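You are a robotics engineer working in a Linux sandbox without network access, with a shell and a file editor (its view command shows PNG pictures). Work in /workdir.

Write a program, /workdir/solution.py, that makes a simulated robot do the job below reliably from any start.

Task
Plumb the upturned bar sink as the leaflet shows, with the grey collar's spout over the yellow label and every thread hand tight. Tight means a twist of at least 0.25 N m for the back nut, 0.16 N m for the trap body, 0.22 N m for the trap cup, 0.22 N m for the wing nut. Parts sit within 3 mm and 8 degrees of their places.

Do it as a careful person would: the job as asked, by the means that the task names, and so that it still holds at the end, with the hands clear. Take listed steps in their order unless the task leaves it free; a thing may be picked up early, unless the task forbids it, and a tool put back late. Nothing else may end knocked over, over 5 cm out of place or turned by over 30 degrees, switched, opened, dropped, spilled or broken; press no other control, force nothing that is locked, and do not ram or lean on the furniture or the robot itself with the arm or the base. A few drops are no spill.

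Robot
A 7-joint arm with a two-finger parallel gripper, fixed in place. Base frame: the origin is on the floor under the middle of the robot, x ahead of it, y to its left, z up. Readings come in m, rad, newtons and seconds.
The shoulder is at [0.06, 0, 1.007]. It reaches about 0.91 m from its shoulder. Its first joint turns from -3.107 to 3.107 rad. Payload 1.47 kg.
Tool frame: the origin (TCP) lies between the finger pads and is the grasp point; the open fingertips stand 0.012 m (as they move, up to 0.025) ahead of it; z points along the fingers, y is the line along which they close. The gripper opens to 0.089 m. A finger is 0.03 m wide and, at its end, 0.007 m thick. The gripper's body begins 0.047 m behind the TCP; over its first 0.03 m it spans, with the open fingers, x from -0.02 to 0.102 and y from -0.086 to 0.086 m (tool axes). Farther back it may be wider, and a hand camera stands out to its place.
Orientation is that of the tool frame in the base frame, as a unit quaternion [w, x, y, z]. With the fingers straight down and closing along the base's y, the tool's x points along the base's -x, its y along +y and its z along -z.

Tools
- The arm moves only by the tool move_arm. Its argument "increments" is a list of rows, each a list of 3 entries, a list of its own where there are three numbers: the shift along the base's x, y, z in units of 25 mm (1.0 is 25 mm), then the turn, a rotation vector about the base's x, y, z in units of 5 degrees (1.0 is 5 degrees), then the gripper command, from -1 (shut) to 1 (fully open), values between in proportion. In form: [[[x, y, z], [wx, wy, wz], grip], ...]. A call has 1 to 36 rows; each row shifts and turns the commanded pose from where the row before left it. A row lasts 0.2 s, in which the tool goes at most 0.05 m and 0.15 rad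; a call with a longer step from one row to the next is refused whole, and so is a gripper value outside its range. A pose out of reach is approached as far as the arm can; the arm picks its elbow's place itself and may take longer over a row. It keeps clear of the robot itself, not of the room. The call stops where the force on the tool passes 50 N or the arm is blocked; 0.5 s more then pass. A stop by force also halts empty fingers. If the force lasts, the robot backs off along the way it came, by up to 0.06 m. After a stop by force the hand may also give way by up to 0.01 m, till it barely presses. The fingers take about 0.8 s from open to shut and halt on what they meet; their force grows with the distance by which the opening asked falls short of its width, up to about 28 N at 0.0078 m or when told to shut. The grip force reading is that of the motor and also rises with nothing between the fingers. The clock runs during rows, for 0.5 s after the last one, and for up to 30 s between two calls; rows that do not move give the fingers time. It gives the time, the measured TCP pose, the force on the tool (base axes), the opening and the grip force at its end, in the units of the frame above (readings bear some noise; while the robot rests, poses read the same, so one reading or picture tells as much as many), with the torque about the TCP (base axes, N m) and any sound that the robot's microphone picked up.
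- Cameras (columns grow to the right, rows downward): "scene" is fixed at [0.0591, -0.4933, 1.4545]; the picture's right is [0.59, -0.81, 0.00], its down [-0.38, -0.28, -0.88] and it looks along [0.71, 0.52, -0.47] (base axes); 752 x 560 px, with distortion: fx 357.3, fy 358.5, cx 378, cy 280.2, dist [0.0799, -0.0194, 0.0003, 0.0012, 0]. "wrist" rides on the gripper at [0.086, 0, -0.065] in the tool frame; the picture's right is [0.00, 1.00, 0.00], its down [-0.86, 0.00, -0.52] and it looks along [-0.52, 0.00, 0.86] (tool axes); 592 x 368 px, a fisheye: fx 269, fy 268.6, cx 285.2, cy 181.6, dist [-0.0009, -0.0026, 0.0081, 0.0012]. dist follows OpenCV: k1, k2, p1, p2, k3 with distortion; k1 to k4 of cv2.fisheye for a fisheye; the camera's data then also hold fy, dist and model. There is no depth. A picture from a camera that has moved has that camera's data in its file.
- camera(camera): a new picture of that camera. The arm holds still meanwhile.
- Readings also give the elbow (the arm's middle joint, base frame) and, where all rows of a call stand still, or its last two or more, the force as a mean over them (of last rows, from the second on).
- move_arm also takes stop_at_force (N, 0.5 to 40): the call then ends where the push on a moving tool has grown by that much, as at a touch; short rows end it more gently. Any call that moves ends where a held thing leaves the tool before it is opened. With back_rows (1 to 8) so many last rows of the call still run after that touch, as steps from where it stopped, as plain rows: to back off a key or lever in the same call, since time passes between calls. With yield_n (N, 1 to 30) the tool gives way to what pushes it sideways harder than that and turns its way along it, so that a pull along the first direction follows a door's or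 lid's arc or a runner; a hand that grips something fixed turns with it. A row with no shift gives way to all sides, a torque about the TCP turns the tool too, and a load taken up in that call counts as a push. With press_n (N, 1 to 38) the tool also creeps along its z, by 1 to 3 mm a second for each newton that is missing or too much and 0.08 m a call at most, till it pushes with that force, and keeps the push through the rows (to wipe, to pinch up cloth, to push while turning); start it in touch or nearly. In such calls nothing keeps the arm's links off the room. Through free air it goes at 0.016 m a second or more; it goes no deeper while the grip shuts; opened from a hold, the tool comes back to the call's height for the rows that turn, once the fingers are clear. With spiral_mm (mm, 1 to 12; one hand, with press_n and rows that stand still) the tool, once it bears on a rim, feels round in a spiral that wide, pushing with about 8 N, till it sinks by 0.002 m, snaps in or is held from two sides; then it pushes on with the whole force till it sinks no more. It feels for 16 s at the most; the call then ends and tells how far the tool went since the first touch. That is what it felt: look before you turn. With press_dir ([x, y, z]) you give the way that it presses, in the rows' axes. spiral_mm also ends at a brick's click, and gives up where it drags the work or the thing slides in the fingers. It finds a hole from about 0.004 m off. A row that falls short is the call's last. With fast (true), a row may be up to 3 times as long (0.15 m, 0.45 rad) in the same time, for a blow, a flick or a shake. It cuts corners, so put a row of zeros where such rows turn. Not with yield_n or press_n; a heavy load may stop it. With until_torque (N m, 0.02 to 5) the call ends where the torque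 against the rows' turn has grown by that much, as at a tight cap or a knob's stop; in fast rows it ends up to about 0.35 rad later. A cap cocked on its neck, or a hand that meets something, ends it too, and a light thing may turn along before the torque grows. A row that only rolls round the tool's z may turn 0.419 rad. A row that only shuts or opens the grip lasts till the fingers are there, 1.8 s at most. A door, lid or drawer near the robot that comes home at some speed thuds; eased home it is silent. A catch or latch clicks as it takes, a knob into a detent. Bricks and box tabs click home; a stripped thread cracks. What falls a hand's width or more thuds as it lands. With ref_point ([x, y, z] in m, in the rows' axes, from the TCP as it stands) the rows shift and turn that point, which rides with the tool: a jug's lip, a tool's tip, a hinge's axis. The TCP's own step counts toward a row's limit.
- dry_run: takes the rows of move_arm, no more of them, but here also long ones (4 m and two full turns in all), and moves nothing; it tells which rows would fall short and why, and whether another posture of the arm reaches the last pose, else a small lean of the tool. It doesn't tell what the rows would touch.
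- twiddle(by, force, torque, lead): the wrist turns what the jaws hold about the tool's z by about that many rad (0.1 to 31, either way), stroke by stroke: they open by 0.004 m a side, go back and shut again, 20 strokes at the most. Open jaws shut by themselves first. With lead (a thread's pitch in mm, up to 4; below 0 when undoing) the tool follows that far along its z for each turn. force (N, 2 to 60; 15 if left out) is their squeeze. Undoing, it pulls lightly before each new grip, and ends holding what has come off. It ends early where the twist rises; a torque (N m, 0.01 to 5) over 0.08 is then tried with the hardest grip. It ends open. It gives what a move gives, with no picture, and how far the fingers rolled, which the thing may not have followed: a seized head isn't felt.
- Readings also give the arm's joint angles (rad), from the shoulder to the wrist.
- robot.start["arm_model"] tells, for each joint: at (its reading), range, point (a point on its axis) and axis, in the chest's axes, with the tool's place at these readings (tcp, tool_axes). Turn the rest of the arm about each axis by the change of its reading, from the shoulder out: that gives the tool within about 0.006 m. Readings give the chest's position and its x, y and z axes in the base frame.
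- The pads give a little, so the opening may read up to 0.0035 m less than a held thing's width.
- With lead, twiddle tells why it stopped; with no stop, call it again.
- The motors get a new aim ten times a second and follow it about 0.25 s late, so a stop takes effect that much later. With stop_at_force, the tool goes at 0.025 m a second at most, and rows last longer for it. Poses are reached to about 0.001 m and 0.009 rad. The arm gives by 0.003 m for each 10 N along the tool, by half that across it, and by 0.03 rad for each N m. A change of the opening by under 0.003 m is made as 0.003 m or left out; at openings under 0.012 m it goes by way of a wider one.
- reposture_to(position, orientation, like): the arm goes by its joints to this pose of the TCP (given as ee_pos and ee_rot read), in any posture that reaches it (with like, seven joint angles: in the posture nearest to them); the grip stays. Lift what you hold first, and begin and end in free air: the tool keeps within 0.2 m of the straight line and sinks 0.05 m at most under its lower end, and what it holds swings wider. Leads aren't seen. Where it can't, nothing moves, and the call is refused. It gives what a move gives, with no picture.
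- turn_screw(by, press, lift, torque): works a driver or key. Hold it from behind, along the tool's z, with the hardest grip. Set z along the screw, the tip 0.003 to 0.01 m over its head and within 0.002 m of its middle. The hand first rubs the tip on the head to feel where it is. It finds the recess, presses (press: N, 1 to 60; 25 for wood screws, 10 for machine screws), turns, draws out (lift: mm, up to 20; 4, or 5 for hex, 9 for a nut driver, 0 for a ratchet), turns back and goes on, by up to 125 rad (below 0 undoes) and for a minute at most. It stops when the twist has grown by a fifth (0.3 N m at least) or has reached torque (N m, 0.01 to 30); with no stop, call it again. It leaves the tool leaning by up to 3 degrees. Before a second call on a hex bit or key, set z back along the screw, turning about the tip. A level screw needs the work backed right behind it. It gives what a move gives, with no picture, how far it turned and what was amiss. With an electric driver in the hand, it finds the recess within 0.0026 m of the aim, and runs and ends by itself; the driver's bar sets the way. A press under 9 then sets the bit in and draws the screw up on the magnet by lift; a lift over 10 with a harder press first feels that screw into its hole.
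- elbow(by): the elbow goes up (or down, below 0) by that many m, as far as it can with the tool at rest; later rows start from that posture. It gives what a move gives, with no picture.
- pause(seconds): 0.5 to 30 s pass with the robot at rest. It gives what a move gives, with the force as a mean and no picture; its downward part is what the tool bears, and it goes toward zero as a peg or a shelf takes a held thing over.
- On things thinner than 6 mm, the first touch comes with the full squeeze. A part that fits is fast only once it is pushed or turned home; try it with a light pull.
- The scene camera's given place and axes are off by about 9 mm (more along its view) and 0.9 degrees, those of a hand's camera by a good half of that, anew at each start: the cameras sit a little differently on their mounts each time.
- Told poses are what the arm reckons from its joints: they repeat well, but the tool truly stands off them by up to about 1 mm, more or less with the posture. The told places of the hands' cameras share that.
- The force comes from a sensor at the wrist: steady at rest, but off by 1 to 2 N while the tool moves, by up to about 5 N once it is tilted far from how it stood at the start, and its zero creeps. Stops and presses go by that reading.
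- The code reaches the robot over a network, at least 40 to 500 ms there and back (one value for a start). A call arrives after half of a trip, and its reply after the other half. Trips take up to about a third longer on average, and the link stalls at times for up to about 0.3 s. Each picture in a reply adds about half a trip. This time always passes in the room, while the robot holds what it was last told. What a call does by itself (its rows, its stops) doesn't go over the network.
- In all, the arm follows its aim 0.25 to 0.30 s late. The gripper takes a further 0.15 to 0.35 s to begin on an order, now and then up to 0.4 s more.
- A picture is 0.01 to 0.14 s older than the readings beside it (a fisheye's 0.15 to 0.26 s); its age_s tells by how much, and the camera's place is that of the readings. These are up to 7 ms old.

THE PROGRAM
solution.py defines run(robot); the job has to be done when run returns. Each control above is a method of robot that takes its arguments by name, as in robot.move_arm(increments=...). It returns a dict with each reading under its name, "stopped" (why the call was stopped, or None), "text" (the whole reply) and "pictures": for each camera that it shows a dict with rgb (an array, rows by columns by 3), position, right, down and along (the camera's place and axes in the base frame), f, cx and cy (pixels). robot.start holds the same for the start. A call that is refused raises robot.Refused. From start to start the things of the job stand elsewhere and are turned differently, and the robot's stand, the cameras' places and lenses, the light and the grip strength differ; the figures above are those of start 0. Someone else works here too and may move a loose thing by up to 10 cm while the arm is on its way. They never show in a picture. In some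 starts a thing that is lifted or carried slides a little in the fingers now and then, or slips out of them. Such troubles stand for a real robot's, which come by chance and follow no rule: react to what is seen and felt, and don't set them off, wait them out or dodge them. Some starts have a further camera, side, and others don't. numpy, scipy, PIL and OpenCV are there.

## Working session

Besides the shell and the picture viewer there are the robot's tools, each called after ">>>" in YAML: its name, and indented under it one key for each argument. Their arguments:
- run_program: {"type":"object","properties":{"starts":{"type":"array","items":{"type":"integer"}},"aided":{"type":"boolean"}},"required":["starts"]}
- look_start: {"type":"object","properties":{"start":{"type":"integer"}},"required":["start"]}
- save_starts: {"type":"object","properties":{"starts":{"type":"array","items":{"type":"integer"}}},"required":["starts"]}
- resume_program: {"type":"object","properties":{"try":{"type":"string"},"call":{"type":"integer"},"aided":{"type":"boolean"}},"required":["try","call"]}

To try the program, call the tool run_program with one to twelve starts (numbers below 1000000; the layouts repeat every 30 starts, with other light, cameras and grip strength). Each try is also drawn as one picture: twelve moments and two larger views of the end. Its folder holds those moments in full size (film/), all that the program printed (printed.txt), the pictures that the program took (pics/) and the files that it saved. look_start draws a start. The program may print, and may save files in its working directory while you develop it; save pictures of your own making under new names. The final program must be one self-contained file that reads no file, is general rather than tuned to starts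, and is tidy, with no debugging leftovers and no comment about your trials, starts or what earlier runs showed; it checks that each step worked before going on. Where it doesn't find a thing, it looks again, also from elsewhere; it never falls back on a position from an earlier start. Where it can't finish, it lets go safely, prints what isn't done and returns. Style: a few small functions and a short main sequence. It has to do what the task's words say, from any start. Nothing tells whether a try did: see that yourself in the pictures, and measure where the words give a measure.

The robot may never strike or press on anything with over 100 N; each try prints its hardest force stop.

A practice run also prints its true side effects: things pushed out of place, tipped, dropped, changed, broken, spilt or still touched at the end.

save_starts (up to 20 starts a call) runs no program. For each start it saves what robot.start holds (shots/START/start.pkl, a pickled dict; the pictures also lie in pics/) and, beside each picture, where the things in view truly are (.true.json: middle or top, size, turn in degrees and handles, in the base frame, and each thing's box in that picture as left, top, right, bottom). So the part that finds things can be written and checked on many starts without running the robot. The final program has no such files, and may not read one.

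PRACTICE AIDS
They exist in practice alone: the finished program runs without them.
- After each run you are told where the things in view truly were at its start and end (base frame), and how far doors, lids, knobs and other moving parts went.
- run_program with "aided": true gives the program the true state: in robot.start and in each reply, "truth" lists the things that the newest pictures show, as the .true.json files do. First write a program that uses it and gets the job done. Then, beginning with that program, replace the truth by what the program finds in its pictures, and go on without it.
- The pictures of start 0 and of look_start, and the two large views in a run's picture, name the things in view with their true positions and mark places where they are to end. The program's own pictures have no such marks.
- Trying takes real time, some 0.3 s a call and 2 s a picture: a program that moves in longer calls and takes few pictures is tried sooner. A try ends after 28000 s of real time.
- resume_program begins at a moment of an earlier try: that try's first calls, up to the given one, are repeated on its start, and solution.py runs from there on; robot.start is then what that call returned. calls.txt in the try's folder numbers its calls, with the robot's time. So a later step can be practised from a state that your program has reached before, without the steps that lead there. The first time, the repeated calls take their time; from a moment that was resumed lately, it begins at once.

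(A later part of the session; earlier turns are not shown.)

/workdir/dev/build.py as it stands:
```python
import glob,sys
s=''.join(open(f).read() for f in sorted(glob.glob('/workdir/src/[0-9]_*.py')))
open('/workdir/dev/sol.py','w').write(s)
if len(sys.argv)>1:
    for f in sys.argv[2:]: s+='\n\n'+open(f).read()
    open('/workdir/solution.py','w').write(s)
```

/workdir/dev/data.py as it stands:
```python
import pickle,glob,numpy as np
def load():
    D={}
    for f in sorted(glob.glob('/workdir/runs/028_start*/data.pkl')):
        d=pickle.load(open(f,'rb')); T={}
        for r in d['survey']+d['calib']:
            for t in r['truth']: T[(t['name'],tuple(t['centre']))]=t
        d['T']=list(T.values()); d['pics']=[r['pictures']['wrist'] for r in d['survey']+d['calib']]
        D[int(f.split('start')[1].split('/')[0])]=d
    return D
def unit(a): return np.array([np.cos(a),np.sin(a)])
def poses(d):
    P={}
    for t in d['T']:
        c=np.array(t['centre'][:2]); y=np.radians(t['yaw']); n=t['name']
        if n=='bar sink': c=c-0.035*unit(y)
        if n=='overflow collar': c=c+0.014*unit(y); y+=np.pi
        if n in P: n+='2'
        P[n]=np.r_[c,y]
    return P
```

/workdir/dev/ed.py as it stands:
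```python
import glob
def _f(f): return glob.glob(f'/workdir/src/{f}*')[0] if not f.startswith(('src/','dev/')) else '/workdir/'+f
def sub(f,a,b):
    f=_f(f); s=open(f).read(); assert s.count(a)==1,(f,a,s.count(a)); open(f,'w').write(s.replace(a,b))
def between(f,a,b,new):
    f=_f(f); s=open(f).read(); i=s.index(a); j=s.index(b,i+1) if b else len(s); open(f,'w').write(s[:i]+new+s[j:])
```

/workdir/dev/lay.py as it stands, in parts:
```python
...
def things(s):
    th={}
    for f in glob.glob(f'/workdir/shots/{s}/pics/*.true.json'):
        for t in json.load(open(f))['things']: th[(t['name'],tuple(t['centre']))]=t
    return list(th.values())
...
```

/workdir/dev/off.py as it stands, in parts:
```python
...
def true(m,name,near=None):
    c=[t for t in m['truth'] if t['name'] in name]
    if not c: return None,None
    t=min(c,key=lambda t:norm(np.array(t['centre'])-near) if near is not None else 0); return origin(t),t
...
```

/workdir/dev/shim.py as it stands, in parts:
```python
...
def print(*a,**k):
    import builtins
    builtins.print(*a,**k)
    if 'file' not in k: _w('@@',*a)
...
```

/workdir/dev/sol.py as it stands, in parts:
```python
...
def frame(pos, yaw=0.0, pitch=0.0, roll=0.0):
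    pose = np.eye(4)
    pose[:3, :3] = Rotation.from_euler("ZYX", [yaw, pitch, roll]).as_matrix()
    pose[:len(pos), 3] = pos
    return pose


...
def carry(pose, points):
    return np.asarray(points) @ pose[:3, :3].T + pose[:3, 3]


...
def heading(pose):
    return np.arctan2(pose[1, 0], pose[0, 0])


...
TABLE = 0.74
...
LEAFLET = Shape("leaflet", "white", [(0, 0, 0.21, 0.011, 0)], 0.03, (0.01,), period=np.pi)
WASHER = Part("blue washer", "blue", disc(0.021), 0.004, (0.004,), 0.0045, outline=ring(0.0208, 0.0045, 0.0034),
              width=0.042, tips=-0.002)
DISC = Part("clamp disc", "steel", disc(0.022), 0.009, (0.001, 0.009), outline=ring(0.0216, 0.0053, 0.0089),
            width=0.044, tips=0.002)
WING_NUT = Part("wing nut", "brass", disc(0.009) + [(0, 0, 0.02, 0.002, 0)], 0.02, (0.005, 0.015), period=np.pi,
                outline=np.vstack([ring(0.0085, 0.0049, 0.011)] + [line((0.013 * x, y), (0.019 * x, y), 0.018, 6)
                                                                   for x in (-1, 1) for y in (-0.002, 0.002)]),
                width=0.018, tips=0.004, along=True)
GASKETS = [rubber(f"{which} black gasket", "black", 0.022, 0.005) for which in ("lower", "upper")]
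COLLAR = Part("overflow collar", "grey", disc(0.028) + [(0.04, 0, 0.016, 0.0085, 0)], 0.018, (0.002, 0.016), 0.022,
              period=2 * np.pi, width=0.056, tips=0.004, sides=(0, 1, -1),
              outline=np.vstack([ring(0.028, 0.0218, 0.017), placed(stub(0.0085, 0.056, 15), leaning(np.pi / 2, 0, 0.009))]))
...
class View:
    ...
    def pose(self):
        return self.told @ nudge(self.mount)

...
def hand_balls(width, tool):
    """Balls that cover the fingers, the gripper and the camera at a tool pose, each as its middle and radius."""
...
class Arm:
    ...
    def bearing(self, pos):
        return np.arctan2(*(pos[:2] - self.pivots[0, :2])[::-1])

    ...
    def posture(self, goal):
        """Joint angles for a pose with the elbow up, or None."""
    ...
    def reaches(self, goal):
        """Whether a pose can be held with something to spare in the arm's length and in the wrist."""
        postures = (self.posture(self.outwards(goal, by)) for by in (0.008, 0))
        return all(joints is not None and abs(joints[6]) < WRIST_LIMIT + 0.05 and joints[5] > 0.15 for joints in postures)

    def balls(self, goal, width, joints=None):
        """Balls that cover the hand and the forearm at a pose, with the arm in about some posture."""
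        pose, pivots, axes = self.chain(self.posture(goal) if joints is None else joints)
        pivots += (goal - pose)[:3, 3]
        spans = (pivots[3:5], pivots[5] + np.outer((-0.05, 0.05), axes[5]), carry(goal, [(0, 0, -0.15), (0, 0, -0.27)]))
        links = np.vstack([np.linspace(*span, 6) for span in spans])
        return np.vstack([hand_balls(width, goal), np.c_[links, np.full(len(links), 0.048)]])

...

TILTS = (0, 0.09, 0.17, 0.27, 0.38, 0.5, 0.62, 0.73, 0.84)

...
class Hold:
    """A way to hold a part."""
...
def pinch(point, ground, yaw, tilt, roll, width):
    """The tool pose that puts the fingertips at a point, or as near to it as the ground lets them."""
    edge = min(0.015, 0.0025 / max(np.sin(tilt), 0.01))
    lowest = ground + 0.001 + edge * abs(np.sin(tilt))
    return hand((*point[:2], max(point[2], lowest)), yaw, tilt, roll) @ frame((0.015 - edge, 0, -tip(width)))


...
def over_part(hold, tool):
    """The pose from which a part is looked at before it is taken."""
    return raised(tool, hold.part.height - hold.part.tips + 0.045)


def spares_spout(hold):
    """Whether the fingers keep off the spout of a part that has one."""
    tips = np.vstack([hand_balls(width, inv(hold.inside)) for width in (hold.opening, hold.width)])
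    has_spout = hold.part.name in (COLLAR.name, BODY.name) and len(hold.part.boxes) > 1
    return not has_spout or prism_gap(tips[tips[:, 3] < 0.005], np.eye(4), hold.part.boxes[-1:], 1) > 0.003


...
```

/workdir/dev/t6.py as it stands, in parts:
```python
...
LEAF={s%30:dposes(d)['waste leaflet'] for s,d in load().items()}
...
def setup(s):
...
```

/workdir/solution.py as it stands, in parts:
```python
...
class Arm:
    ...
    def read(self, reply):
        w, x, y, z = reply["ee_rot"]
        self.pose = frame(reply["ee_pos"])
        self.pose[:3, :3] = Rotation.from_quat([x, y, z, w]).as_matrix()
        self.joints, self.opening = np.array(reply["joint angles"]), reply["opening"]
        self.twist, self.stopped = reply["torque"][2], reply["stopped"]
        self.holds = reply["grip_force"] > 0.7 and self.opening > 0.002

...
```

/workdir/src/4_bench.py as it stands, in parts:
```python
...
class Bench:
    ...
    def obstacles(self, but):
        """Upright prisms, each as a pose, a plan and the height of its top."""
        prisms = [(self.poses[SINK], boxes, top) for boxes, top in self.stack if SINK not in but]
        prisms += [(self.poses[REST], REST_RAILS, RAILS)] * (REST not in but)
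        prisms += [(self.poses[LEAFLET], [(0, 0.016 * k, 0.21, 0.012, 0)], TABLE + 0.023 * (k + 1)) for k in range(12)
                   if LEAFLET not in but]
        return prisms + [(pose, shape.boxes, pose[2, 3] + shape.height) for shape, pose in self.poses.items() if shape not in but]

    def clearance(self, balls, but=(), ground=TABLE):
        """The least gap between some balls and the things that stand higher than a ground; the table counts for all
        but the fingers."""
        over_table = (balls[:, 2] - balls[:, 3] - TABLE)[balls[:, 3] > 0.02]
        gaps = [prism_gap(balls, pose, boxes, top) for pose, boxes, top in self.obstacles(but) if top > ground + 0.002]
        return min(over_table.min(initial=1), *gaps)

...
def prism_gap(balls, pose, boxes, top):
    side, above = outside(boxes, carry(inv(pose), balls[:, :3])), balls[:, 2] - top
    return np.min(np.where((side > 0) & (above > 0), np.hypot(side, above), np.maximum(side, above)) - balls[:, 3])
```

```bash
cd /workdir; ls runs | tail -60; grep -h "@@" runs/032_start117/log.txt | head -20; grep -n "collar" runs/032_start117/log.txt | cut -c1-260 | head -20
```

```text
028_start32
028_start33
028_start37
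028_start38
028_start41
028_start45
028_start47
028_start51
028_start55
028_start58
028_start59
029_start60
029_start61
029_start68
029_start80
030_start61
031_start61
032_start102
032_start108
032_start110
032_start115
032_start117
032_start90
032_start91
032_start94
033_start108
034_start120
034_start121
034_start124
034_start132
034_start138
034_start145
035_start108
036_start108
037_start150
037_start151
037_start152
037_start153
037_start154
037_start155
038_start10
038_start12
038_start2
038_start3
038_start4
038_start5
038_start6
038_start9
039_start186
039_start187
039_start188
039_start189
039_start190
039_start191
040_start192
040_start193
040_start194
040_start195
040_start196
040_start218
@@ t=127.8 n=76 fitted blue washer  bar sink [0.537, 0.201, 0.818] -90.0 0 | blue washer [0.539, 0.092, 0.746] 95.0 0
@@ t=166.6 n=99 fitted clamp disc  bar sink [0.537, 0.201, 0.818] -90.0 0 | clamp disc [0.538, 0.092, 0.752] -1.0 0
@@ Stopped: the fingers do not go astride its wings. Not done: wing nut, lower black gasket, overflow collar, upper black gasket, back nut, trap body, red seal, dip tube, trap cup
229:@@ Stopped: the fingers do not go astride its wings. Not done: wing nut, lower black gasket, overflow collar, upper black gasket, back nut, trap body, red seal, dip tube, trap cup
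```

>>> look_start:
  start: 27

```text
time: 0.0
ee_pos: [0.4681, -0.0863, 1.0383]
ee_rot: [0.001, -0.001, 1.0, -0.001]
wrist_force: [0.0, 0.0, 0.0]
torque: [0.0, 0.0, 0.0]
opening: 0.0889
grip_force: 0.1
joint angles: [-0.859, -0.257, 0.579, 2.058, 0.143, 1.302, 2.806]
elbow: [0.0611, 0.0429, 1.302]
chest position: [-0.0002, -0.0001, 1.0068]
chest axes: [[1.0, 0.0004, 0.0], [-0.0004, 1.0, 0.0], [0.0, 0.0, 1.0]]
pictures: runs/041_start27/pics/000_scene.png, runs/041_start27/pics/000_wrist.png
```

View /workdir/runs/041_start27/pics/000_scene.png

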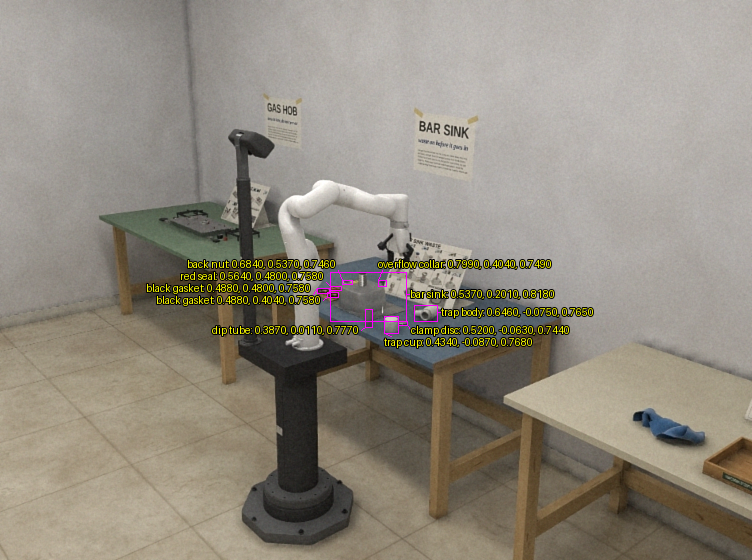

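```bash
cd /workdir; ls runs | grep -E "start(27|57|87|117|147|177)$"; grep -h "@@" runs/*start27/log.txt | cut -c1-200 | tail; cd dev; python3 - <<'E'
from lay import things
for t in things(27): print(t['name'],t['centre'],t['size'],t['yaw'])
import json,glob
f=glob.glob('/workdir/shots/27/pics/*scene*.true.json')[0]
d=json.load(open(f)); print(type(d)); 
for t in (d if isinstance(d,list) else d['things']): print(t)
E
```

```text
032_start117
041_start27
bar sink [0.537, 0.201, 0.818] [0.3, 0.23, 0.156] -90.0
black gasket [0.488, 0.48, 0.758] [0.058, 0.058, 0.005] -90.0
overflow collar [0.799, 0.404, 0.749] [0.084, 0.056, 0.018] 12.0
black gasket [0.488, 0.404, 0.758] [0.058, 0.058, 0.005] -90.0
dip tube [0.387, 0.011, 0.777] [0.032, 0.032, 0.075] -35.0
red seal [0.564, 0.48, 0.758] [0.058, 0.058, 0.004] -90.0
clamp disc [0.52, -0.063, 0.744] [0.044, 0.044, 0.009] 81.0
back nut [0.684, 0.537, 0.746] [0.056, 0.056, 0.012] 180.0
trap body [0.646, -0.075, 0.765] [0.057, 0.089, 0.074] 109.0
trap cup [0.434, -0.087, 0.768] [0.058, 0.058, 0.057] -31.0
wing nut [0.672, 0.014, 0.75] [0.04, 0.018, 0.02] 80.0
<class 'dict'>
{'name': 'bar sink', 'centre': [0.537, 0.201, 0.818], 'size': [0.3, 0.23, 0.156], 'yaw': -90.0, 'tilt': 0, 'foot_top_z': [0.74, 0.896], 'box': [330, 272, 406, 321]}
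{'name': 'black gasket', 'centre': [0.488, 0.48, 0.758], 'size': [0.058, 0.058, 0.005], 'yaw': -90.0, 'tilt': 0, 'foot_top_z': [0.756, 0.761], 'box': [317, 288, 329, 293]}
{'name': 'overflow collar', 'centre': [0.799, 0.404, 0.749], 'size': [0.084, 0.056, 0.018], 'yaw': 12.0, 'tilt': 0, 'foot_top_z': [0.74, 0.758], 'box': [378, 280, 386, 286]}
{'name': 'black gasket', 'centre': [0.488, 0.404, 0.758], 'size': [0.058, 0.058, 0.005], 'yaw': -90.0, 'tilt': 0, 'foot_top_z': [0.756, 0.761], 'box': [327, 292, 338, 297]}
{'name': 'dip tube', 'centre': [0.387, 0.011, 0.777], 'size': [0.032, 0.032, 0.075], 'yaw': -35.0, 'tilt': 0, 'foot_top_z': [0.74, 0.815], 'box': [365, 309, 372, 327]}
{'name': 'red seal', 'centre': [0.564, 0.48, 0.758], 'size': [0.058, 0.058, 0.004], 'yaw': -90.0, 'tilt': 0, 'foot_top_z': [0.756, 0.76], 'box': [330, 286, 341, 290]}
{'name': 'clamp disc', 'centre': [0.52, -0.063, 0.744], 'size': [0.044, 0.044, 0.009], 'yaw': 81.0, 'tilt': 0, 'foot_top_z': [0.74, 0.749], 'box': [398, 321, 407, 325]}
{'name': 'back nut', 'centre': [0.684, 0.537, 0.746], 'size': [0.056, 0.056, 0.012], 'yaw': 180.0, 'tilt': 0, 'foot_top_z': [0.74, 0.752], 'box': [342, 280, 352, 284]}
{'name': 'trap body', 'centre': [0.646, -0.075, 0.765], 'size': [0.057, 0.089, 0.074], 'yaw': 109.0, 'tilt': 90, 'foot_top_z': [0.728, 0.802], 'box': [414, 305, 437, 321]}
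{'name': 'trap cup', 'centre': [0.434, -0.087, 0.768], 'size': [0.058, 0.058, 0.057], 'yaw': -31.0, 'tilt': 0, 'foot_top_z': [0.74, 0.797], 'box': [384, 316, 398, 333]}
{'name': 'wing nut', 'centre': [0.672, 0.014, 0.75], 'size': [0.04, 0.018, 0.02], 'yaw': 80.0, 'tilt': 0, 'foot_top_z': [0.74, 0.76]}grep: runs/*start27/log.txt: No such file or directory
```

```bash
cd /workdir/dev; cat > t20.py <<'E'
from t6 import *
b=setup(27); arm=b.arm; part=COLLAR; pose=b.poses[part]
for p in (WASHER,DISC,WING_NUT,GASKETS[0]): b.poses.pop(p,None)
print(LEAF.get(27), b.poses[LEAFLET][:3,3], heading(b.poses[LEAFLET]), heading(pose), arm.bearing(pose[:3,3]))
res=[]
for yaw in np.arange(-0.6,1.5,0.1):
  for tilt in (0.5,0.62,0.68,0.73,0.78,0.84,0.95):
    for side in (0,1,-1):
        across=frame((),yaw)[:3,1]; width=part.width
        held=width/2-np.sqrt(part.bore**2-0.015**2) if side else width
        opening=held+(0.01 if side else 0.015)
        point=carry(pose,(0,0,part.tips))+side*(width-held)/2*across
        tool=pinch(point,TABLE,yaw,tilt,0,held); h=Hold(part,inv(tool)@pose,held,opening,False,0)
        if not arm.reaches(tool): continue
        res.append((round(1000*b.clearance(arm.balls(tool,opening),(part,)),1),round(1000*b.clearance(hand_balls(opening,tool),(part,)),1),round(yaw,2),tilt,side,spares_spout(h),arm.reaches(over_part(h,tool))))
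for r in sorted(res,reverse=True)[:40]: print(r)
E
python3 t20.py; python3 - <<'E'
import sys; sys.path.insert(0,'/workdir/dev')
from data import load
d=load(); k=list(d)[0]; 
import json,glob
for f in glob.glob('/workdir/shots/*/pics/*.true.json')[:200]:
    j=json.load(open(f))
    for t in j['things']:
        if 'leaflet' in t['name']: print(f,t); break
E
```

```text
None [0.762 0.118 0.74 ] -1.4415926535897932 -2.932153143350474 0.4955691452434078
(np.float64(2.5), np.float64(2.5), np.float64(-0.1), 0.78, -1, np.True_, True)
(np.float64(0.4), np.float64(3.2), np.float64(-0.1), 0.84, -1, np.True_, True)
(np.float64(-0.2), np.float64(3.7), np.float64(0.6), 0.68, 1, np.True_, True)
(np.float64(-0.3), np.float64(8.2), np.float64(0.5), 0.68, 1, np.True_, True)
(np.float64(-0.3), np.float64(-0.3), np.float64(0.7), 0.68, 1, np.True_, True)
(np.float64(-3.2), np.float64(-2.5), np.float64(0.7), 0.73, 1, np.True_, True)
(np.float64(-4.0), np.float64(-4.0), np.float64(0.8), 0.68, 1, np.True_, True)
(np.float64(-4.2), np.float64(-4.2), np.float64(-0.0), 0.78, -1, np.True_, True)
(np.float64(-4.8), np.float64(-4.8), np.float64(-0.0), 0.84, -1, np.True_, True)
(np.float64(-4.9), np.float64(-4.9), np.float64(-0.0), 0.73, -1, np.True_, True)
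(np.float64(-5.9), np.float64(11.1), np.float64(-0.2), 0.95, -1, np.True_, True)
(np.float64(-6.0), np.float64(11.9), np.float64(0.4), 0.73, 1, np.True_, True)
(np.float64(-6.3), np.float64(-4.6), np.float64(0.7), 0.78, 1, np.True_, True)
(np.float64(-6.5), np.float64(-6.5), np.float64(0.8), 0.73, 1, np.True_, True)
(np.float64(-6.9), np.float64(1.9), np.float64(0.6), 0.73, 1, np.True_, True)
(np.float64(-7.7), np.float64(17.2), np.float64(0.3), 0.78, 1, np.True_, True)
(np.float64(-8.5), np.float64(6.7), np.float64(0.5), 0.73, 1, np.True_, True)
(np.float64(-8.9), np.float64(-8.9), np.float64(0.8), 0.78, 1, np.True_, True)
(np.float64(-10.0), np.float64(-10.0), np.float64(0.9), 0.73, 1, np.True_, True)
(np.float64(-10.4), np.float64(-10.4), np.float64(0.2), 0.78, 0, np.True_, True)
(np.float64(-10.7), np.float64(-10.7), np.float64(0.1), 0.78, -1, np.True_, True)
(np.float64(-11.6), np.float64(5.6), np.float64(-0.1), 0.95, -1, np.True_, True)
(np.float64(-11.7), np.float64(-11.7), np.float64(0.1), 0.84, -1, np.True_, True)
(np.float64(-11.9), np.float64(0.1), np.float64(0.6), 0.78, 1, np.True_, True)
(np.float64(-12.0), np.float64(-11.7), np.float64(0.8), 0.84, 1, np.True_, True)
(np.float64(-12.2), np.float64(-3.0), np.float64(-0.0), 0.95, -1, np.True_, True)
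(np.float64(-12.7), np.float64(-6.6), np.float64(0.1), 0.84, 0, np.True_, True)
(np.float64(-12.8), np.float64(-12.8), np.float64(0.9), 0.78, 1, np.True_, True)
(np.float64(-13.0), np.float64(-13.0), np.float64(0.1), 0.73, -1, np.True_, True)
(np.float64(-13.1), np.float64(-13.1), np.float64(1.0), 0.73, 1, np.True_, True)
(np.float64(-13.6), np.float64(-13.6), np.float64(0.3), 0.73, 0, np.True_, True)
(np.float64(-14.0), np.float64(23.4), np.float64(0.2), 0.84, 1, np.True_, True)
(np.float64(-14.2), np.float64(-12.3), np.float64(0.1), 0.95, -1, np.True_, True)
(np.float64(-15.4), np.float64(11.1), np.float64(0.4), 0.78, 1, np.True_, True)
(np.float64(-15.9), np.float64(-15.9), np.float64(0.9), 0.84, 1, np.True_, True)
(np.float64(-16.1), np.float64(-16.1), np.float64(1.0), 0.78, 1, np.True_, True)
(np.float64(-16.2), np.float64(-16.2), np.float64(0.4), 0.73, 0, np.True_, True)
(np.float64(-16.4), np.float64(-13.9), np.float64(0.3), 0.78, 0, np.True_, True)
(np.float64(-16.5), np.float64(-10.6), np.float64(0.2), 0.84, 0, np.True_, True)
(np.float64(-16.5), np.float64(-16.5), np.float64(0.2), 0.84, -1, np.True_, True)
```

```bash
cd /workdir/dev; cat >> t20.py <<'E'
print()
for yaw,tilt,side in ((0.5,0.68,1),(0.5,0.73,1),(0.4,0.73,1),(0.3,0.78,1),(-0.1,0.78,-1)):
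    across=frame((),yaw)[:3,1]; width=part.width
    held=width/2-np.sqrt(part.bore**2-0.015**2); opening=held+0.01
    point=carry(pose,(0,0,part.tips))+side*(width-held)/2*across
    tool=pinch(point,TABLE,yaw,tilt,0,held); balls=arm.balls(tool,opening)
    gaps=sorted((round(1000*prism_gap(balls[i:i+1],p,bx,top),1),i,np.round(balls[i],3).tolist(),round(top,3)) for i in range(len(balls)) for p,bx,top in b.obstacles((part,)))
    print(yaw,tilt,np.round(arm.posture(tool),2),len(balls)); [print('  ',g) for g in gaps[:4]]
E
python3 t20.py | tail -26
```

```text
0.5 0.68 [ 0.52  1.37  0.    0.71 -0.04  0.38  0.05] 50
   (np.float64(-0.3), 36, [0.551, 0.283, 0.935, 0.048], 0.896)
   (np.float64(8.2), 12, [0.771, 0.369, 0.829, 0.03], 0.832)
   (np.float64(9.6), 12, [0.771, 0.369, 0.829, 0.03], 0.855)
   (np.float64(13.0), 12, [0.771, 0.369, 0.829, 0.03], 0.809)
0.5 0.73 [ 0.52  1.33  0.    0.82 -0.05  0.26  0.07] 50
   (np.float64(-8.5), 36, [0.546, 0.279, 0.928, 0.048], 0.896)
   (np.float64(6.7), 12, [0.768, 0.368, 0.826, 0.03], 0.832)
   (np.float64(9.4), 12, [0.768, 0.368, 0.826, 0.03], 0.855)
   (np.float64(10.5), 12, [0.768, 0.368, 0.826, 0.03], 0.809)
0.4 0.73 [ 0.52  1.36  0.    0.76 -0.27  0.31  0.35] 50
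   (np.float64(-6.0), 36, [0.548, 0.282, 0.929, 0.048], 0.896)
   (np.float64(10.7), 43, [0.576, 0.353, 0.895, 0.048], 0.84)
   (np.float64(11.9), 12, [0.764, 0.372, 0.826, 0.03], 0.832)
   (np.float64(11.9), 42, [0.588, 0.338, 0.9, 0.048], 0.84)
0.3 0.78 [ 0.52  1.36  0.    0.76 -0.56  0.3   0.7 ] 50
   (np.float64(-7.7), 36, [0.548, 0.282, 0.927, 0.048], 0.896)
   (np.float64(-4.5), 43, [0.573, 0.345, 0.882, 0.048], 0.84)
   (np.float64(2.8), 42, [0.586, 0.333, 0.891, 0.048], 0.84)
   (np.float64(11.6), 35, [0.491, 0.249, 0.949, 0.048], 0.896)
-0.1 0.78 [ 0.55  1.37  0.    0.68 -0.84  0.61  1.24] 50
   (np.float64(2.5), 12, [0.745, 0.356, 0.823, 0.03], 0.809)
   (np.float64(3.4), 11, [0.777, 0.348, 0.806, 0.013], 0.809)
   (np.float64(3.4), 11, [0.777, 0.348, 0.806, 0.013], 0.832)
   (np.float64(5.1), 11, [0.777, 0.348, 0.806, 0.013], 0.855)
```

```bash
cd /workdir/dev; cat > p.py <<'E'
from ed import *
sub('5_','TILTS = (0, 0.09, 0.17, 0.27, 0.38, 0.5, 0.62, 0.73, 0.84)','TILTS = (0, 0.09, 0.17, 0.27, 0.38, 0.5, 0.6, 0.68, 0.76, 0.84)')
sub('3_','np.full(len(links), 0.048)','np.full(len(links), 0.045)')
E
python3 p.py; python3 build.py; (python3 t19.py $(seq 0 14) > /tmp/a.txt &  python3 t19.py $(seq 15 29) > /tmp/b.txt; wait); cat /tmp/a.txt /tmp/b.txt | cut -c1-260
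```

```text
0 was:3,4,17/31 dis:6,10,18/61 nut:7,8,18/66 gas:3,3,19/51 col:3,11,20/32 gas:2,4,19/43 nut*:2,4,4/33 nut:3,12,20/33 bod*:10,10,10/31 bod*:5,8,8/13 bod:2,10,20/47 sea:2,3,24/52 tub:8,14,26/38 cup:3,13,29/40 6
1 was:6,11,17/49 dis:2,3,18/36 nut:2,7,18/28 gas:3,10,19/39 col*:2,4,12/44 col:9,12,20/34 gas:8,11,19/34 nut*:4,4,12/49 nut:10,12,20/38 bod*:9,6,11/30 bod:8,3,20/51 sea:4,13,24/43 tub:2,12,26/37 cup*:2,5,5/12 cup:2,7,29/50 10
2 was:3,10,17/24 dis:8,11,18/54 nut:2,11,18/27 gas:3,3,19/47 col*:2,5,5/14 col:2,4,20/65 gas:2,7,19/40 nut:4,4,20/49 bod*:6,11,11/20 bod:2,8,20/40 sea:2,7,24/48 tub:8,14,26/36 cup:12,14,29/41 6
3 was:6,11,17/50 dis:2,9,18/33 nut:7,12,18/30 gas:3,7,19/42 col*:3,9,9/17 col:9,12,20/32 gas:2,11,19/35 nut:11,12,20/31 bod*:9,7,9/42 bod:2,9,20/50 sea:3,13,24/42 tub:3,13,26/40 cup:2,3,29/52 6
4 was:7,11,17/49 dis:6,10,18/29 nut*:9,6,9/20 nut:2,9,18/35 gas:3,9,19/40 col*:4,4,5/15 col:3,4,20/45 gas:6,11,19/34 nut*:4,9,12/41 nut:10,12,20/37 bod*:7,10,12/25 bod:2,5,20/46 sea:4,13,24/42 tub:2,10,26/44 cup:2,5,29/49 7
5 was:3,10,17/54 dis:2,6,18/30 nut:9,12,18/29 gas:3,5,19/43 col:3,10,20/34 gas:2,11,19/35 nut*:2,2,7/29 nut:5,12,20/40 bod*:3,8,8/13 bod:2,3,20/48 sea:2,9,24/46 tub:11,14,26/44 cup:2,10,29/44 6
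6 was:3,11,17/22 dis:6,8,18/61 nut:8,12,18/34 gas:3,3,19/45 col*:2,4,5/36 col:2,4,20/54 gas:2,8,19/37 nut:3,8,20/39 bod*:3,8,8/23 bod:2,10,20/53 sea:2,8,24/46 tub:8,9,26/46 cup:15,15,29/42 6
7 was:8,11,17/39 dis:9,12,18/51 nut:2,4,18/36 gas:3,10,19/38 col*:2,5,5/14 col:5,12,20/34 gas:6,11,19/32 nut:3,4,20/49 bod*:9,3,9/26 bod:5,4,20/50 sea:5,13,24/41 tub:11,14,26/37 cup:2,2,29/58 6
8 was:3,11,17/39 dis:8,12,18/51 nut:2,8,18/47 gas:3,7,19/39 col:2,11,20/34 gas:4,11,19/32 nut*:2,2,5/18 nut:2,4,20/48 bod*:7,9,11/28 bod:4,8,20/53 sea:2,10,24/43 tub:2,9,26/49 cup:8,14,29/44 7
9 was:5,11,17/32 dis:2,8,18/53 nut:2,8,18/53 gas:3,10,19/37 col*:2,3,5/24 col:2,12,20/42 gas:8,11,19/33 nut:2,4,20/50 bod*:6,7,9/25 bod:5,7,20/43 sea:3,13,24/43 tub:2,8,26/52 cup:8,14,29/45 6
10 was:4,11,17/30 dis:9,10,18/49 nut:2,6,18/55 gas:3,5,19/42 col:6,12,20/35 gas:2,11,19/35 nut*:2,4,5/27 nut:4,4,20/51 bod*:7,10,10/28 bod:6,12,20/40 sea:2,11,24/42 tub:10,14,26/39 cup:2,6,29/48 6
11 was:3,11,17/52 dis:10,6,18/29 nut:6,6,18/46 gas:3,8,19/40 col:5,12,20/43 gas:4,11,19/33 nut*:2,10,12/62 nut:3,5,20/44 bod*:4,10,11/23 bod:2,5,20/45 sea:2,11,24/45 tub:2,10,26/44 cup:2,2,29/54 6
12 was:4,11,17/50 dis:9,12,18/31 nut*:8,5,8/21 nut:2,8,18/39 gas:3,10,19/39 col:7,12,20/33 gas:8,12,19/34 nut:6,12,20/38 bod*:8,9,10/23 bod:5,10,20/50 sea:2,12,24/45 tub:3,12,26/42 cup:2,4,29/51 5
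13 was:3,11,17/30 dis:2,8,18/46 nut:2,8,18/42 gas:3,8,19/41 col*:2,3,5/23 col:2,11,20/33 gas:6,12,19/35 nut*:2,5,5/12 nut:2,3,20/52 bod*:9,8,14/36 bod:8,10,20/73 sea:2,11,24/46 tub:2,2,26/54 cup:2,10,29/50 7
14 was:3,11,17/51 dis:2,8,18/28 nut:6,12,18/30 gas:3,8,19/42 col*:2,3,9/27 col:9,12,20/35 gas:4,11,19/34 nut*:2,9,9/26 nut:7,12,20/38 bod*:6,10,14/24 bod:8,10,20/67 sea:2,11,24/45 tub:2,2,26/57 cup:2,11,29/42 9
15 was:5,11,17/50 dis:4,12,18/39 nut:7,8,18/34 gas:3,10,19/38 col*:2,10,12/54 col:5,8,20/37 gas:8,11,19/33 nut*:2,4,5/34 nut:2,4,20/52 bod*:3,8,8/12 bod:2,8,20/56 sea:2,13,24/43 tub:12,15,26/43 cup:2,9,29/49 7
16 was:3,11,17/50 dis:6,2,18/36 nut:2,8,18/27 gas:3,7,19/42 col:6,12,20/35 gas:3,11,19/34 nut*:2,3,7/20 nut:5,12,20/40 bod*:3,8,8/18 bod:2,8,20/59 sea:2,11,24/46 tub:2,12,26/47 cup:2,3,29/56 6
17 was:3,11,17/28 dis:4,5,18/35 nut:6,7,18/36 gas:3,4,19/43 col:2,4,20/53 gas:2,9,19/36 nut*:2,5,5/12 nut:2,8,20/42 bod*:HIGH bod:2,10,20/57 sea:2,9,24/43 tub:3,9,26/44 cup:13,15,29/39 5
18 was:8,11,17/48 dis:7,12,18/32 nut*:5,4,5/14 nut:2,8,18/34 gas:3,11,19/36 col*:4,4,5/27 col:3,4,20/52 gas:11,11,19/32 nut*:HIGH nut:8,8,20/47 bod*:4,8,11/20 bod:8,3,20/55 sea:6,14,24/42 tub*:2,3,5/17 tub:2,4,26/51 cup:2,2,29/63 10
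19 was:3,11,17/30 dis:8,6,18/38 nut:2,8,18/51 gas:3,7,19/43 col*:2,6,12/55 col:2,12,20/37 gas:3,11,19/34 nut*:2,4,18/78 nut:2,12,20/36 bod*:9,4,9/22 bod:2,10,20/41 sea:2,11,24/46 tub:8,14,26/37 cup:2,8,29/52 8
20 was:5,11,17/49 dis:2,8,18/39 nut*:9,5,9/22 nut:2,9,18/45 gas:3,10,19/38 col*:2,6,8/39 col:8,9,20/39 gas:9,11,19/34 nut*:2,4,14/91 nut:4,10,20/52 bod*:3,8,8/23 bod:2,10,20/52 sea:3,13,24/43 tub:2,9,26/45 cup:12,14,29/46 10
21 was:4,11,17/34 dis:7,8,18/51 nut:7,12,18/32 gas:3,8,19/39 col*:2,5,5/23 col:4,4,20/52 gas:4,11,19/32 nut*:4,4,5/22 nut:4,4,20/50 bod*:4,7,11/26 bod:8,5,20/53 sea:2,12,24/42 tub*:2,4,5/16 tub:2,11,26/44 cup:2,2,29/57 11
22 was:3,8,17/36 dis:4,8,18/56 nut:9,8,18/49 gas:3,7,19/40 col*:3,12,18/76 col:6,8,20/50 gas:3,11,19/34 nut*:2,4,18/86 nut:5,8,20/49 bod*:3,7,9/16 bod:3,11,20/36 sea:2,7,24/47 tub:2,8,26/51 cup:5,13,29/40 9
23 was:8,11,17/48 dis:8,6,18/45 nut:7,6,18/29 gas:3,10,19/37 col:6,12,20/34 gas:9,11,19/32 nut:4,11,20/40 bod*:3,9,10/16 bod:5,6,20/44 sea:5,13,24/41 tub:2,2,26/57 cup:2,10,29/45 5
24 was:5,11,17/50 dis:7,12,18/32 nut:7,10,18/29 gas:3,9,19/39 col*:2,8,8/26 col:2,12,20/32 gas:6,11,19/33 nut*:2,2,5/18 nut:2,12,20/40 bod*:8,8,11/35 bod:5,8,20/64 sea:3,13,24/42 tub:2,4,26/52 cup:2,3,29/55 8
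25 was:4,11,17/50 dis:4,8,18/33 nut:6,10,18/24 gas:3,10,19/36 col*:7,10,11/57 col:4,8,20/61 gas:10,12,19/33 nut*:6,12,12/69 nut:3,8,20/55 bod*:3,8,8/18 bod:2,8,20/45 sea:2,13,24/43 tub:9,14,26/42 cup:6,14,29/40 8
26 was:3,11,17/50 dis:8,7,18/28 nut:2,7,18/28 gas:3,7,19/43 col*:2,6,10/70 col:2,8,20/49 gas:3,11,19/35 nut*:2,4,9/58 nut:2,8,20/53 bod*:5,8,8/24 bod:2,2,20/54 sea:2,12,24/44 tub:6,14,26/43 cup:2,2,29/56 9
27 dis:8,4,18/33 nut:8,5,18/31 gas:3,11,19/36 col*:HIGH col:7,8,20/64 gas:11,12,19/33 nut*:2,4,5/34 nut:2,4,20/47 bod*:3,7,8/19 bod:2,6,20/51 sea:6,14,24/43 tub:4,11,26/39 cup:2,8,29/47 9
28 was:3,11,17/52 dis:2,2,18/35 nut:6,7,18/27 gas:3,4,19/45 col*:8,8,8/31 col:3,8,20/42 gas:2,10,19/38 nut*:3,11,12/50 nut:5,7,20/42 bod*:3,6,8/22 bod:2,2,20/54 sea:2,9,24/47 tub:9,14,26/35 cup*:2,5,5/14 cup:2,9,29/48 8
29 was:4,11,17/50 dis:8,4,18/38 nut:11,12,18/38 gas:3,8,19/39 col*:2,4,5/40 col:2,4,20/49 gas:4,11,19/33 nut*:3,8,8/37 nut:8,7,20/45 bod*:8,6,11/52 bod:2,8,20/56 sea:2,13,24/42 tub:2,9,26/43 cup:2,6,29/52 9
```

```bash
cd /workdir; python3 dev/build.py x dev/shim.py; python3 -c "import ast;ast.parse(open('solution.py').read())"
```

```text
(no output)
```

>>> run_program:
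  starts: [237,228,230,232,229,233]
  aided: true

```text
start 237: the program ran to its end; ended at 1295 s after 606 calls; force stops 0; side effects: none; picture: runs/042_start237/film.png
truly, at the start (base frame, m): bar sink middle [0.537, 0.201, 0.818], turned -90.0 degrees; black gasket middle [0.488, 0.48, 0.758], turned -90.0 degrees; overflow collar middle [0.799, 0.404, 0.749], turned 12.0 degrees; black gasket middle [0.488, 0.404, 0.758], turned -90.0 degrees; dip tube middle [0.387, 0.011, 0.777], turned -35.0 degrees; red seal middle [0.564, 0.48, 0.758], turned -90.0 degrees; blue washer middle [0.564, 0.404, 0.758], turned -90.0 degrees; clamp disc middle [0.52, -0.063, 0.744], turned 81.0 degrees; back nut middle [0.684, 0.537, 0.746], turned 180.0 degrees; trap body middle [0.646, -0.075, 0.765], turned 109.0 degrees; trap cup middle [0.434, -0.087, 0.768], turned -31.0 degrees; wing nut middle [0.672, 0.014, 0.75], turned 80.0 degrees; waste leaflet middle [0.852, 0.125, 0.873], turned -82.0 degrees
truly, at the end (base frame, m): bar sink middle [0.537, 0.202, 0.818], turned -90.0 degrees; black gasket middle [0.488, 0.48, 0.758], turned -90.0 degrees; overflow collar middle [0.813, 0.378, 0.749], turned 34.0 degrees; black gasket middle [0.538, 0.237, 0.842], turned -109.0 degrees; dip tube middle [0.387, 0.011, 0.777], turned -35.0 degrees; red seal middle [0.564, 0.48, 0.758], turned -90.0 degrees; clamp disc middle [0.537, 0.092, 0.752], turned -6.0 degrees; back nut middle [0.684, 0.537, 0.746], turned 180.0 degrees; trap body middle [0.646, -0.075, 0.765], turned 109.0 degrees; trap cup middle [0.434, -0.087, 0.768], turned -31.0 degrees; wing nut middle [0.537, 0.092, 0.767], turned 94.0 degrees; seal rest middle [0.526, 0.442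, 0.748], turned -90.0 degrees; waste leaflet middle [0.852, 0.125, 0.873], turned -82.0 degrees
overflow collar: the hand did not get through (stopped in row 1: the held thing left the tool; the commanded pose is now the measured one)
overflow collar: it is not on its seat
overflow collar: it is not on its seat
overflow collar: it is not on its seat
overflow collar: it is not on its seat
overflow collar: it is not on its seat
overflow collar: it is not on its seat
overflow collar: it is not on its seat
Not done: overflow collar, upper black gasket, back nut, trap body, red seal, dip tube, trap cup

start 228: the program ran to its end; ended at 1974 s after 1003 calls; force stops 0; side effects: trap seal on the floor; picture: runs/042_start228/film.png
truly, at the start (base frame, m): bar sink middle [0.561, 0.159, 0.818], turned -90.0 degrees; black gasket middle [0.5, 0.438, 0.758], turned -90.0 degrees; overflow collar middle [0.664, 0.488, 0.749], turned -102.0 degrees; black gasket middle [0.5, 0.362, 0.758], turned -90.0 degrees; dip tube middle [0.813, -0.215, 0.777], turned 74.0 degrees; red seal middle [0.576, 0.438, 0.758], turned -90.0 degrees; blue washer middle [0.576, 0.362, 0.758], turned -90.0 degrees; clamp disc middle [0.752, 0.096, 0.744], turned -160.0 degrees; back nut middle [0.812, 0.415, 0.746], turned -77.0 degrees; trap body middle [0.589, -0.072, 0.765], turned -125.0 degrees; trap cup middle [0.678, -0.276, 0.768], turned 18.0 degrees; wing nut middle [0.763, -0.125, 0.75], turned -83.0 degrees
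truly, at the end (base frame, m): bar sink middle [0.56, 0.159, 0.818], turned -90.0 degrees; black gasket middle [0.561, 0.194, 0.865], turned -115.0 degrees; overflow collar middle [0.561, 0.208, 0.854], turned -90.0 degrees; black gasket middle [0.559, 0.194, 0.842], turned -120.0 degrees; dip tube middle [0.813, -0.215, 0.777], turned 74.0 degrees; clamp disc middle [0.561, 0.05, 0.752], turned 66.0 degrees; back nut middle [0.56, 0.194, 0.874], turned 33.0 degrees; trap body middle [0.576, 0.197, 0.92], turned -80.0 degrees; trap cup middle [0.678, -0.276, 0.768], turned 18.0 degrees; wing nut middle [0.561, 0.049, 0.767], turned -73.0 degrees; seal rest middle [0.538, 0.4, 0.748], turned -90.0 degrees; waste leaflet middle [0.908, 0.06, 0.873], turned -86.0 degrees
clamp disc: a move was stopped (stopped in row 1: the held thing left the tool; the commanded pose is now the measured one)
back nut: the hand did not get through (stopped in row 2: the held thing left the tool; the commanded pose is now the measured one)
back nut: the hand did not get through (stopped in row 1: the held thing left the tool; the commanded pose is now the measured one)
trap body: the fingers did not close on it
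red seal: a move was stopped (stopped in row 7: the held thing left the tool; the commanded pose is now the measured one)
red seal: a move was stopped (stopped in row 8: the held thing left the tool; the commanded pose is now the measured one)
red seal: it is not on its post
red seal: it is not on its post
red seal: it is not on its post
red seal: it is not on its post
red seal: it is not on its post
red seal: it is not on its post
Not done: red seal, dip tube, trap cup

start 230: the program ran to its end; ended at 1405 s after 743 calls; force stops 0; side effects: none; picture: runs/042_start230/film.png
truly, at the start (base frame, m): bar sink middle [0.511, 0.205, 0.818], turned -97.0 degrees; black gasket middle [0.464, 0.503, 0.758], turned -89.0 degrees; overflow collar middle [0.724, 0.416, 0.749], turned -27.0 degrees; black gasket middle [0.465, 0.427, 0.758], turned -89.0 degrees; dip tube middle [0.657, -0.031, 0.777], turned -168.0 degrees; red seal middle [0.54, 0.504, 0.758], turned -89.0 degrees; blue washer middle [0.541, 0.428, 0.758], turned -89.0 degrees; clamp disc middle [0.494, -0.187, 0.744], turned 118.0 degrees; back nut middle [0.639, 0.642, 0.746], turned 68.0 degrees; trap body middle [0.509, -0.04, 0.765], turned -11.0 degrees; trap cup middle [0.723, 0.174, 0.768], turned 79.0 degrees; wing nut middle [0.7, -0.088, 0.75], turned 8.0 degrees
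truly, at the end (base frame, m): bar sink middle [0.51, 0.205, 0.818], turned -97.0 degrees; black gasket middle [0.514, 0.239, 0.865], turned -107.0 degrees; overflow collar middle [0.516, 0.253, 0.854], turned -97.0 degrees; black gasket middle [0.515, 0.24, 0.842], turned -108.0 degrees; dip tube middle [0.515, 0.24, 0.944], turned -145.0 degrees; red seal middle [0.514, 0.24, 0.942], turned -118.0 degrees; clamp disc middle [0.498, 0.096, 0.752], turned 43.0 degrees; back nut middle [0.514, 0.24, 0.874], turned 113.0 degrees; trap body middle [0.53, 0.238, 0.919], turned -95.0 degrees; trap cup middle [0.514, 0.24, 0.973], turned 81.0 degrees; wing nut middle [0.497, 0.096, 0.767], turned 109.0 degrees; seal rest middle [0.502, 0.465, 0.748], turned -89.0 degrees
wing nut: the fingers did not close on it
All parts are fitted.

start 232: the program ran to its end; ended at 2057 s after 1104 calls; force stops 0; side effects: none; picture: runs/042_start232/film.png
truly, at the start (base frame, m): bar sink middle [0.615, 0.149, 0.818], turned 166.0 degrees; black gasket middle [0.523, 0.424, 0.758], turned -52.0 degrees; overflow collar middle [0.738, 0.363, 0.749], turned 84.0 degrees; black gasket middle [0.57, 0.364, 0.758], turned -52.0 degrees; dip tube middle [0.505, -0.225, 0.777], turned -34.0 degrees; red seal middle [0.583, 0.471, 0.758], turned -52.0 degrees; blue washer middle [0.63, 0.411, 0.758], turned -52.0 degrees; clamp disc middle [0.691, -0.239, 0.744], turned 16.0 degrees; back nut middle [0.769, 0.478, 0.746], turned 179.0 degrees; trap body middle [0.665, -0.114, 0.765], turned -29.0 degrees; trap cup middle [0.513, -0.079, 0.768], turned 55.0 degrees; wing nut middle [0.555, -0.17, 0.75], turned 16.0 degrees; seal rest middle [0.577,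 0.418, 0.748], turned -52.0 degrees
truly, at the end (base frame, m): bar sink middle [0.615, 0.15, 0.818], turned 166.0 degrees; black gasket middle [0.65, 0.141, 0.865], turned -85.0 degrees; overflow collar middle [0.662, 0.138, 0.854], turned 165.0 degrees; black gasket middle [0.648, 0.141, 0.842], turned -76.0 degrees; dip tube middle [0.649, 0.142, 0.944], turned 110.0 degrees; red seal middle [0.649, 0.141, 0.942], turned -93.0 degrees; clamp disc middle [0.509, 0.177, 0.752], turned -157.0 degrees; back nut middle [0.649, 0.141, 0.874], turned 91.0 degrees; trap body middle [0.645, 0.126, 0.919], turned 166.0 degrees; trap cup middle [0.649, 0.141, 0.973], turned 67.0 degrees; wing nut middle [0.508, 0.176, 0.767], turned 1.0 degrees
dip tube: it does not go down over its place
dip tube: it does not go down over its place
dip tube: it does not go down over its place
dip tube: it does not go down over its place
dip tube: the sink is not where it was seen
All parts are fitted.

start 229: the program ran to its end; ended at 1364 s after 709 calls; force stops 0; side effects: none; picture: runs/042_start229/film.png
truly, at the start (base frame, m): bar sink middle [0.556, 0.165, 0.818], turned 3.0 degrees; black gasket middle [0.543, 0.462, 0.758], turned -103.0 degrees; overflow collar middle [0.748, 0.383, 0.749], turned 107.0 degrees; black gasket middle [0.526, 0.388, 0.758], turned -103.0 degrees; dip tube middle [0.473, -0.053, 0.777], turned -123.0 degrees; red seal middle [0.617, 0.445, 0.758], turned -103.0 degrees; blue washer middle [0.6, 0.371, 0.758], turned -103.0 degrees; clamp disc middle [0.675, -0.066, 0.744], turned 127.0 degrees; back nut middle [0.553, 0.577, 0.746], turned -157.0 degrees; trap body middle [0.448, -0.159, 0.765], turned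 -151.0 degrees; trap cup middle [0.76, -0.086, 0.768], turned -109.0 degrees; wing nut middle [0.734, -0.208, 0.75], turned 2.0 degrees
truly, at the end (base frame, m): bar sink middle [0.556, 0.165, 0.818], turned 3.0 degrees; black gasket middle [0.521, 0.163, 0.865], turned -122.0 degrees; overflow collar middle [0.508, 0.162, 0.854], turned 1.0 degrees; black gasket middle [0.521, 0.164, 0.842], turned -121.0 degrees; dip tube middle [0.521, 0.162, 0.944], turned -109.0 degrees; red seal middle [0.521, 0.162, 0.942], turned -125.0 degrees; blue washer middle [0.666, 0.17, 0.746], turned -174.0 degrees; clamp disc middle [0.666, 0.17, 0.752], turned 136.0 degrees; back nut middle [0.521, 0.163, 0.874], turned 94.0 degrees; trap body middle [0.519, 0.178, 0.919], turned 7.0 degrees; trap cup middle [0.521, 0.163, 0.973], turned -96.0 degrees; wing nut middle [0.666, 0.17, 0.767], turned 7.0 degrees
All parts are fitted.

start 233: the program ran to its end; ended at 1104 s after 605 calls; force stops 0; side effects: none; picture: runs/042_start233/film.png
truly, at the start (base frame, m): bar sink middle [0.516, 0.094, 0.818], turned -91.0 degrees; black gasket middle [0.436, 0.383, 0.758], turned -93.0 degrees; overflow collar middle [0.726, 0.197, 0.749], turned 95.0 degrees; black gasket middle [0.432, 0.307, 0.758], turned -93.0 degrees; dip tube middle [0.641, -0.275, 0.777], turned -109.0 degrees; red seal middle [0.512, 0.379, 0.758], turned -93.0 degrees; blue washer middle [0.508, 0.303, 0.758], turned -93.0 degrees; clamp disc middle [0.551, -0.306, 0.744], turned 62.0 degrees; back nut middle [0.609, 0.366, 0.746], turned 122.0 degrees; trap body middle [0.671, -0.127, 0.765], turned 157.0 degrees; trap cup middle [0.433, -0.17, 0.768], turned 82.0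 degrees; wing nut middle [0.518, -0.164, 0.75], turned -79.0 degrees
truly, at the end (base frame, m): bar sink middle [0.516, 0.095, 0.818], turned -92.0 degrees; black gasket middle [0.516, 0.13, 0.842], turned -122.0 degrees; overflow collar middle [0.518, 0.144, 0.854], turned -93.0 degrees; black gasket middle [0.518, 0.13, 0.865], turned -122.0 degrees; red seal middle [0.517, 0.131, 0.942], turned -126.0 degrees; clamp disc middle [0.512, -0.015, 0.752], turned 2.0 degrees; back nut middle [0.517, 0.13, 0.874], turned 100.0 degrees; trap body middle [0.533, 0.129, 0.919], turned -93.0 degrees; trap cup middle [0.517, 0.13, 0.973], turned 110.0 degrees; wing nut middle [0.513, -0.015, 0.767], turned 114.0 degrees; seal rest middle [0.472, 0.343, 0.748], turned -93.0 degrees
All parts are fitted.
```

```bash
cd /workdir; for s in 237 228 230 232; do echo == $s; grep -n "@@" runs/042_start$s/log.txt | cut -c1-140; done; cat dev/lg.py; cat dev/sum.py
```

```text
== 237
364:@@ overflow collar: the hand did not get through (stopped in row 1: the held thing left the tool; the commanded pose is now the measured
425:@@ overflow collar: it is not on its seat
480:@@ overflow collar: it is not on its seat
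558:@@ overflow collar: it is not on its seat
623:@@ overflow collar: it is not on its seat
684:@@ overflow collar: it is not on its seat
744:@@ overflow collar: it is not on its seat
804:@@ overflow collar: it is not on its seat
806:@@ Not done: overflow collar, upper black gasket, back nut, trap body, red seal, dip tube, trap cup
== 228
119:@@ clamp disc: a move was stopped (stopped in row 1: the held thing left the tool; the commanded pose is now the measured one)
585:@@ back nut: the hand did not get through (stopped in row 2: the held thing left the tool; the commanded pose is now the measured one)
655:@@ back nut: the hand did not get through (stopped in row 1: the held thing left the tool; the commanded pose is now the measured one)
810:@@ trap body: the fingers did not close on it
960:@@ red seal: a move was stopped (stopped in row 7: the held thing left the tool; the commanded pose is now the measured one)
1015:@@ red seal: a move was stopped (stopped in row 8: the held thing left the tool; the commanded pose is now the measured one)
1051:@@ red seal: it is not on its post
1087:@@ red seal: it is not on its post
1127:@@ red seal: it is not on its post
1164:@@ red seal: it is not on its post
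1204:@@ red seal: it is not on its post
1240:@@ red seal: it is not on its post
1242:@@ Not done: red seal, dip tube, trap cup
== 230
163:@@ wing nut: the fingers did not close on it
938:@@ All parts are fitted.
== 232
832:@@ dip tube: it does not go down over its place
906:@@ dip tube: it does not go down over its place
980:@@ dip tube: it does not go down over its place
1073:@@ dip tube: it does not go down over its place
1169:@@ dip tube: the sink is not where it was seen
1356:@@ All parts are fitted.
# compact view of a log: lg.py run from to [grep-out regex]
import sys,re
run,a,b=sys.argv[1],int(sys.argv[2]),int(sys.argv[3]); skip=sys.argv[4] if len(sys.argv)>4 else None
n=0
for l in open(f'/workdir/runs/{run}/log.txt'):
    m=re.match(r'(\d+) ',l)
    if m: n=int(m.group(1))
    if a<=n<=b and not(skip and re.search(skip,l)):
        l=re.sub(r'^(\d+) [\d.]+ ',r'\1 ',l); l=l.replace(' mov','').replace(', ',' ').replace('stopped in row','row').replace('; the commanded pose is now the measured one','')
        l=re.sub(r'the force on the tool changed.*','force',l); l=re.sub(r'the torque.*','torque',l); l=re.sub(r'(?<![\d])0\.(\d)',r'.\1',l)
        print(l.rstrip()[:190])
# one compact block per run: sum.py PREFIX [regex of ## tags to show]
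import sys,glob,re
pat=sys.argv[2] if len(sys.argv)>2 else None
for d in sorted(glob.glob(f'/workdir/runs/{sys.argv[1]}*')):
    n=0;t=0;out=[]
    for l in open(d+'/log.txt'):
        m=re.match(r'(\d+) ([\d.]+)? ?',l)
        if m: n=int(m.group(1)); t=m.group(2) or t
        if l.startswith('@@') or l.startswith('REFUSED') or (pat and l.startswith('##') and re.search(pat,l)):
            l=re.sub(r'; the commanded.*','',l.rstrip()); l=re.sub(r'(?<![\d])0\.(\d)',r'.\1',l); l=re.sub(r' +',' ',l).replace(', ',' ')
            out.append(f'  {n} {l[3:170]}')
    print(d.split('/')[-1],f'n={n} t={t}'); print('\n'.join(out))
```

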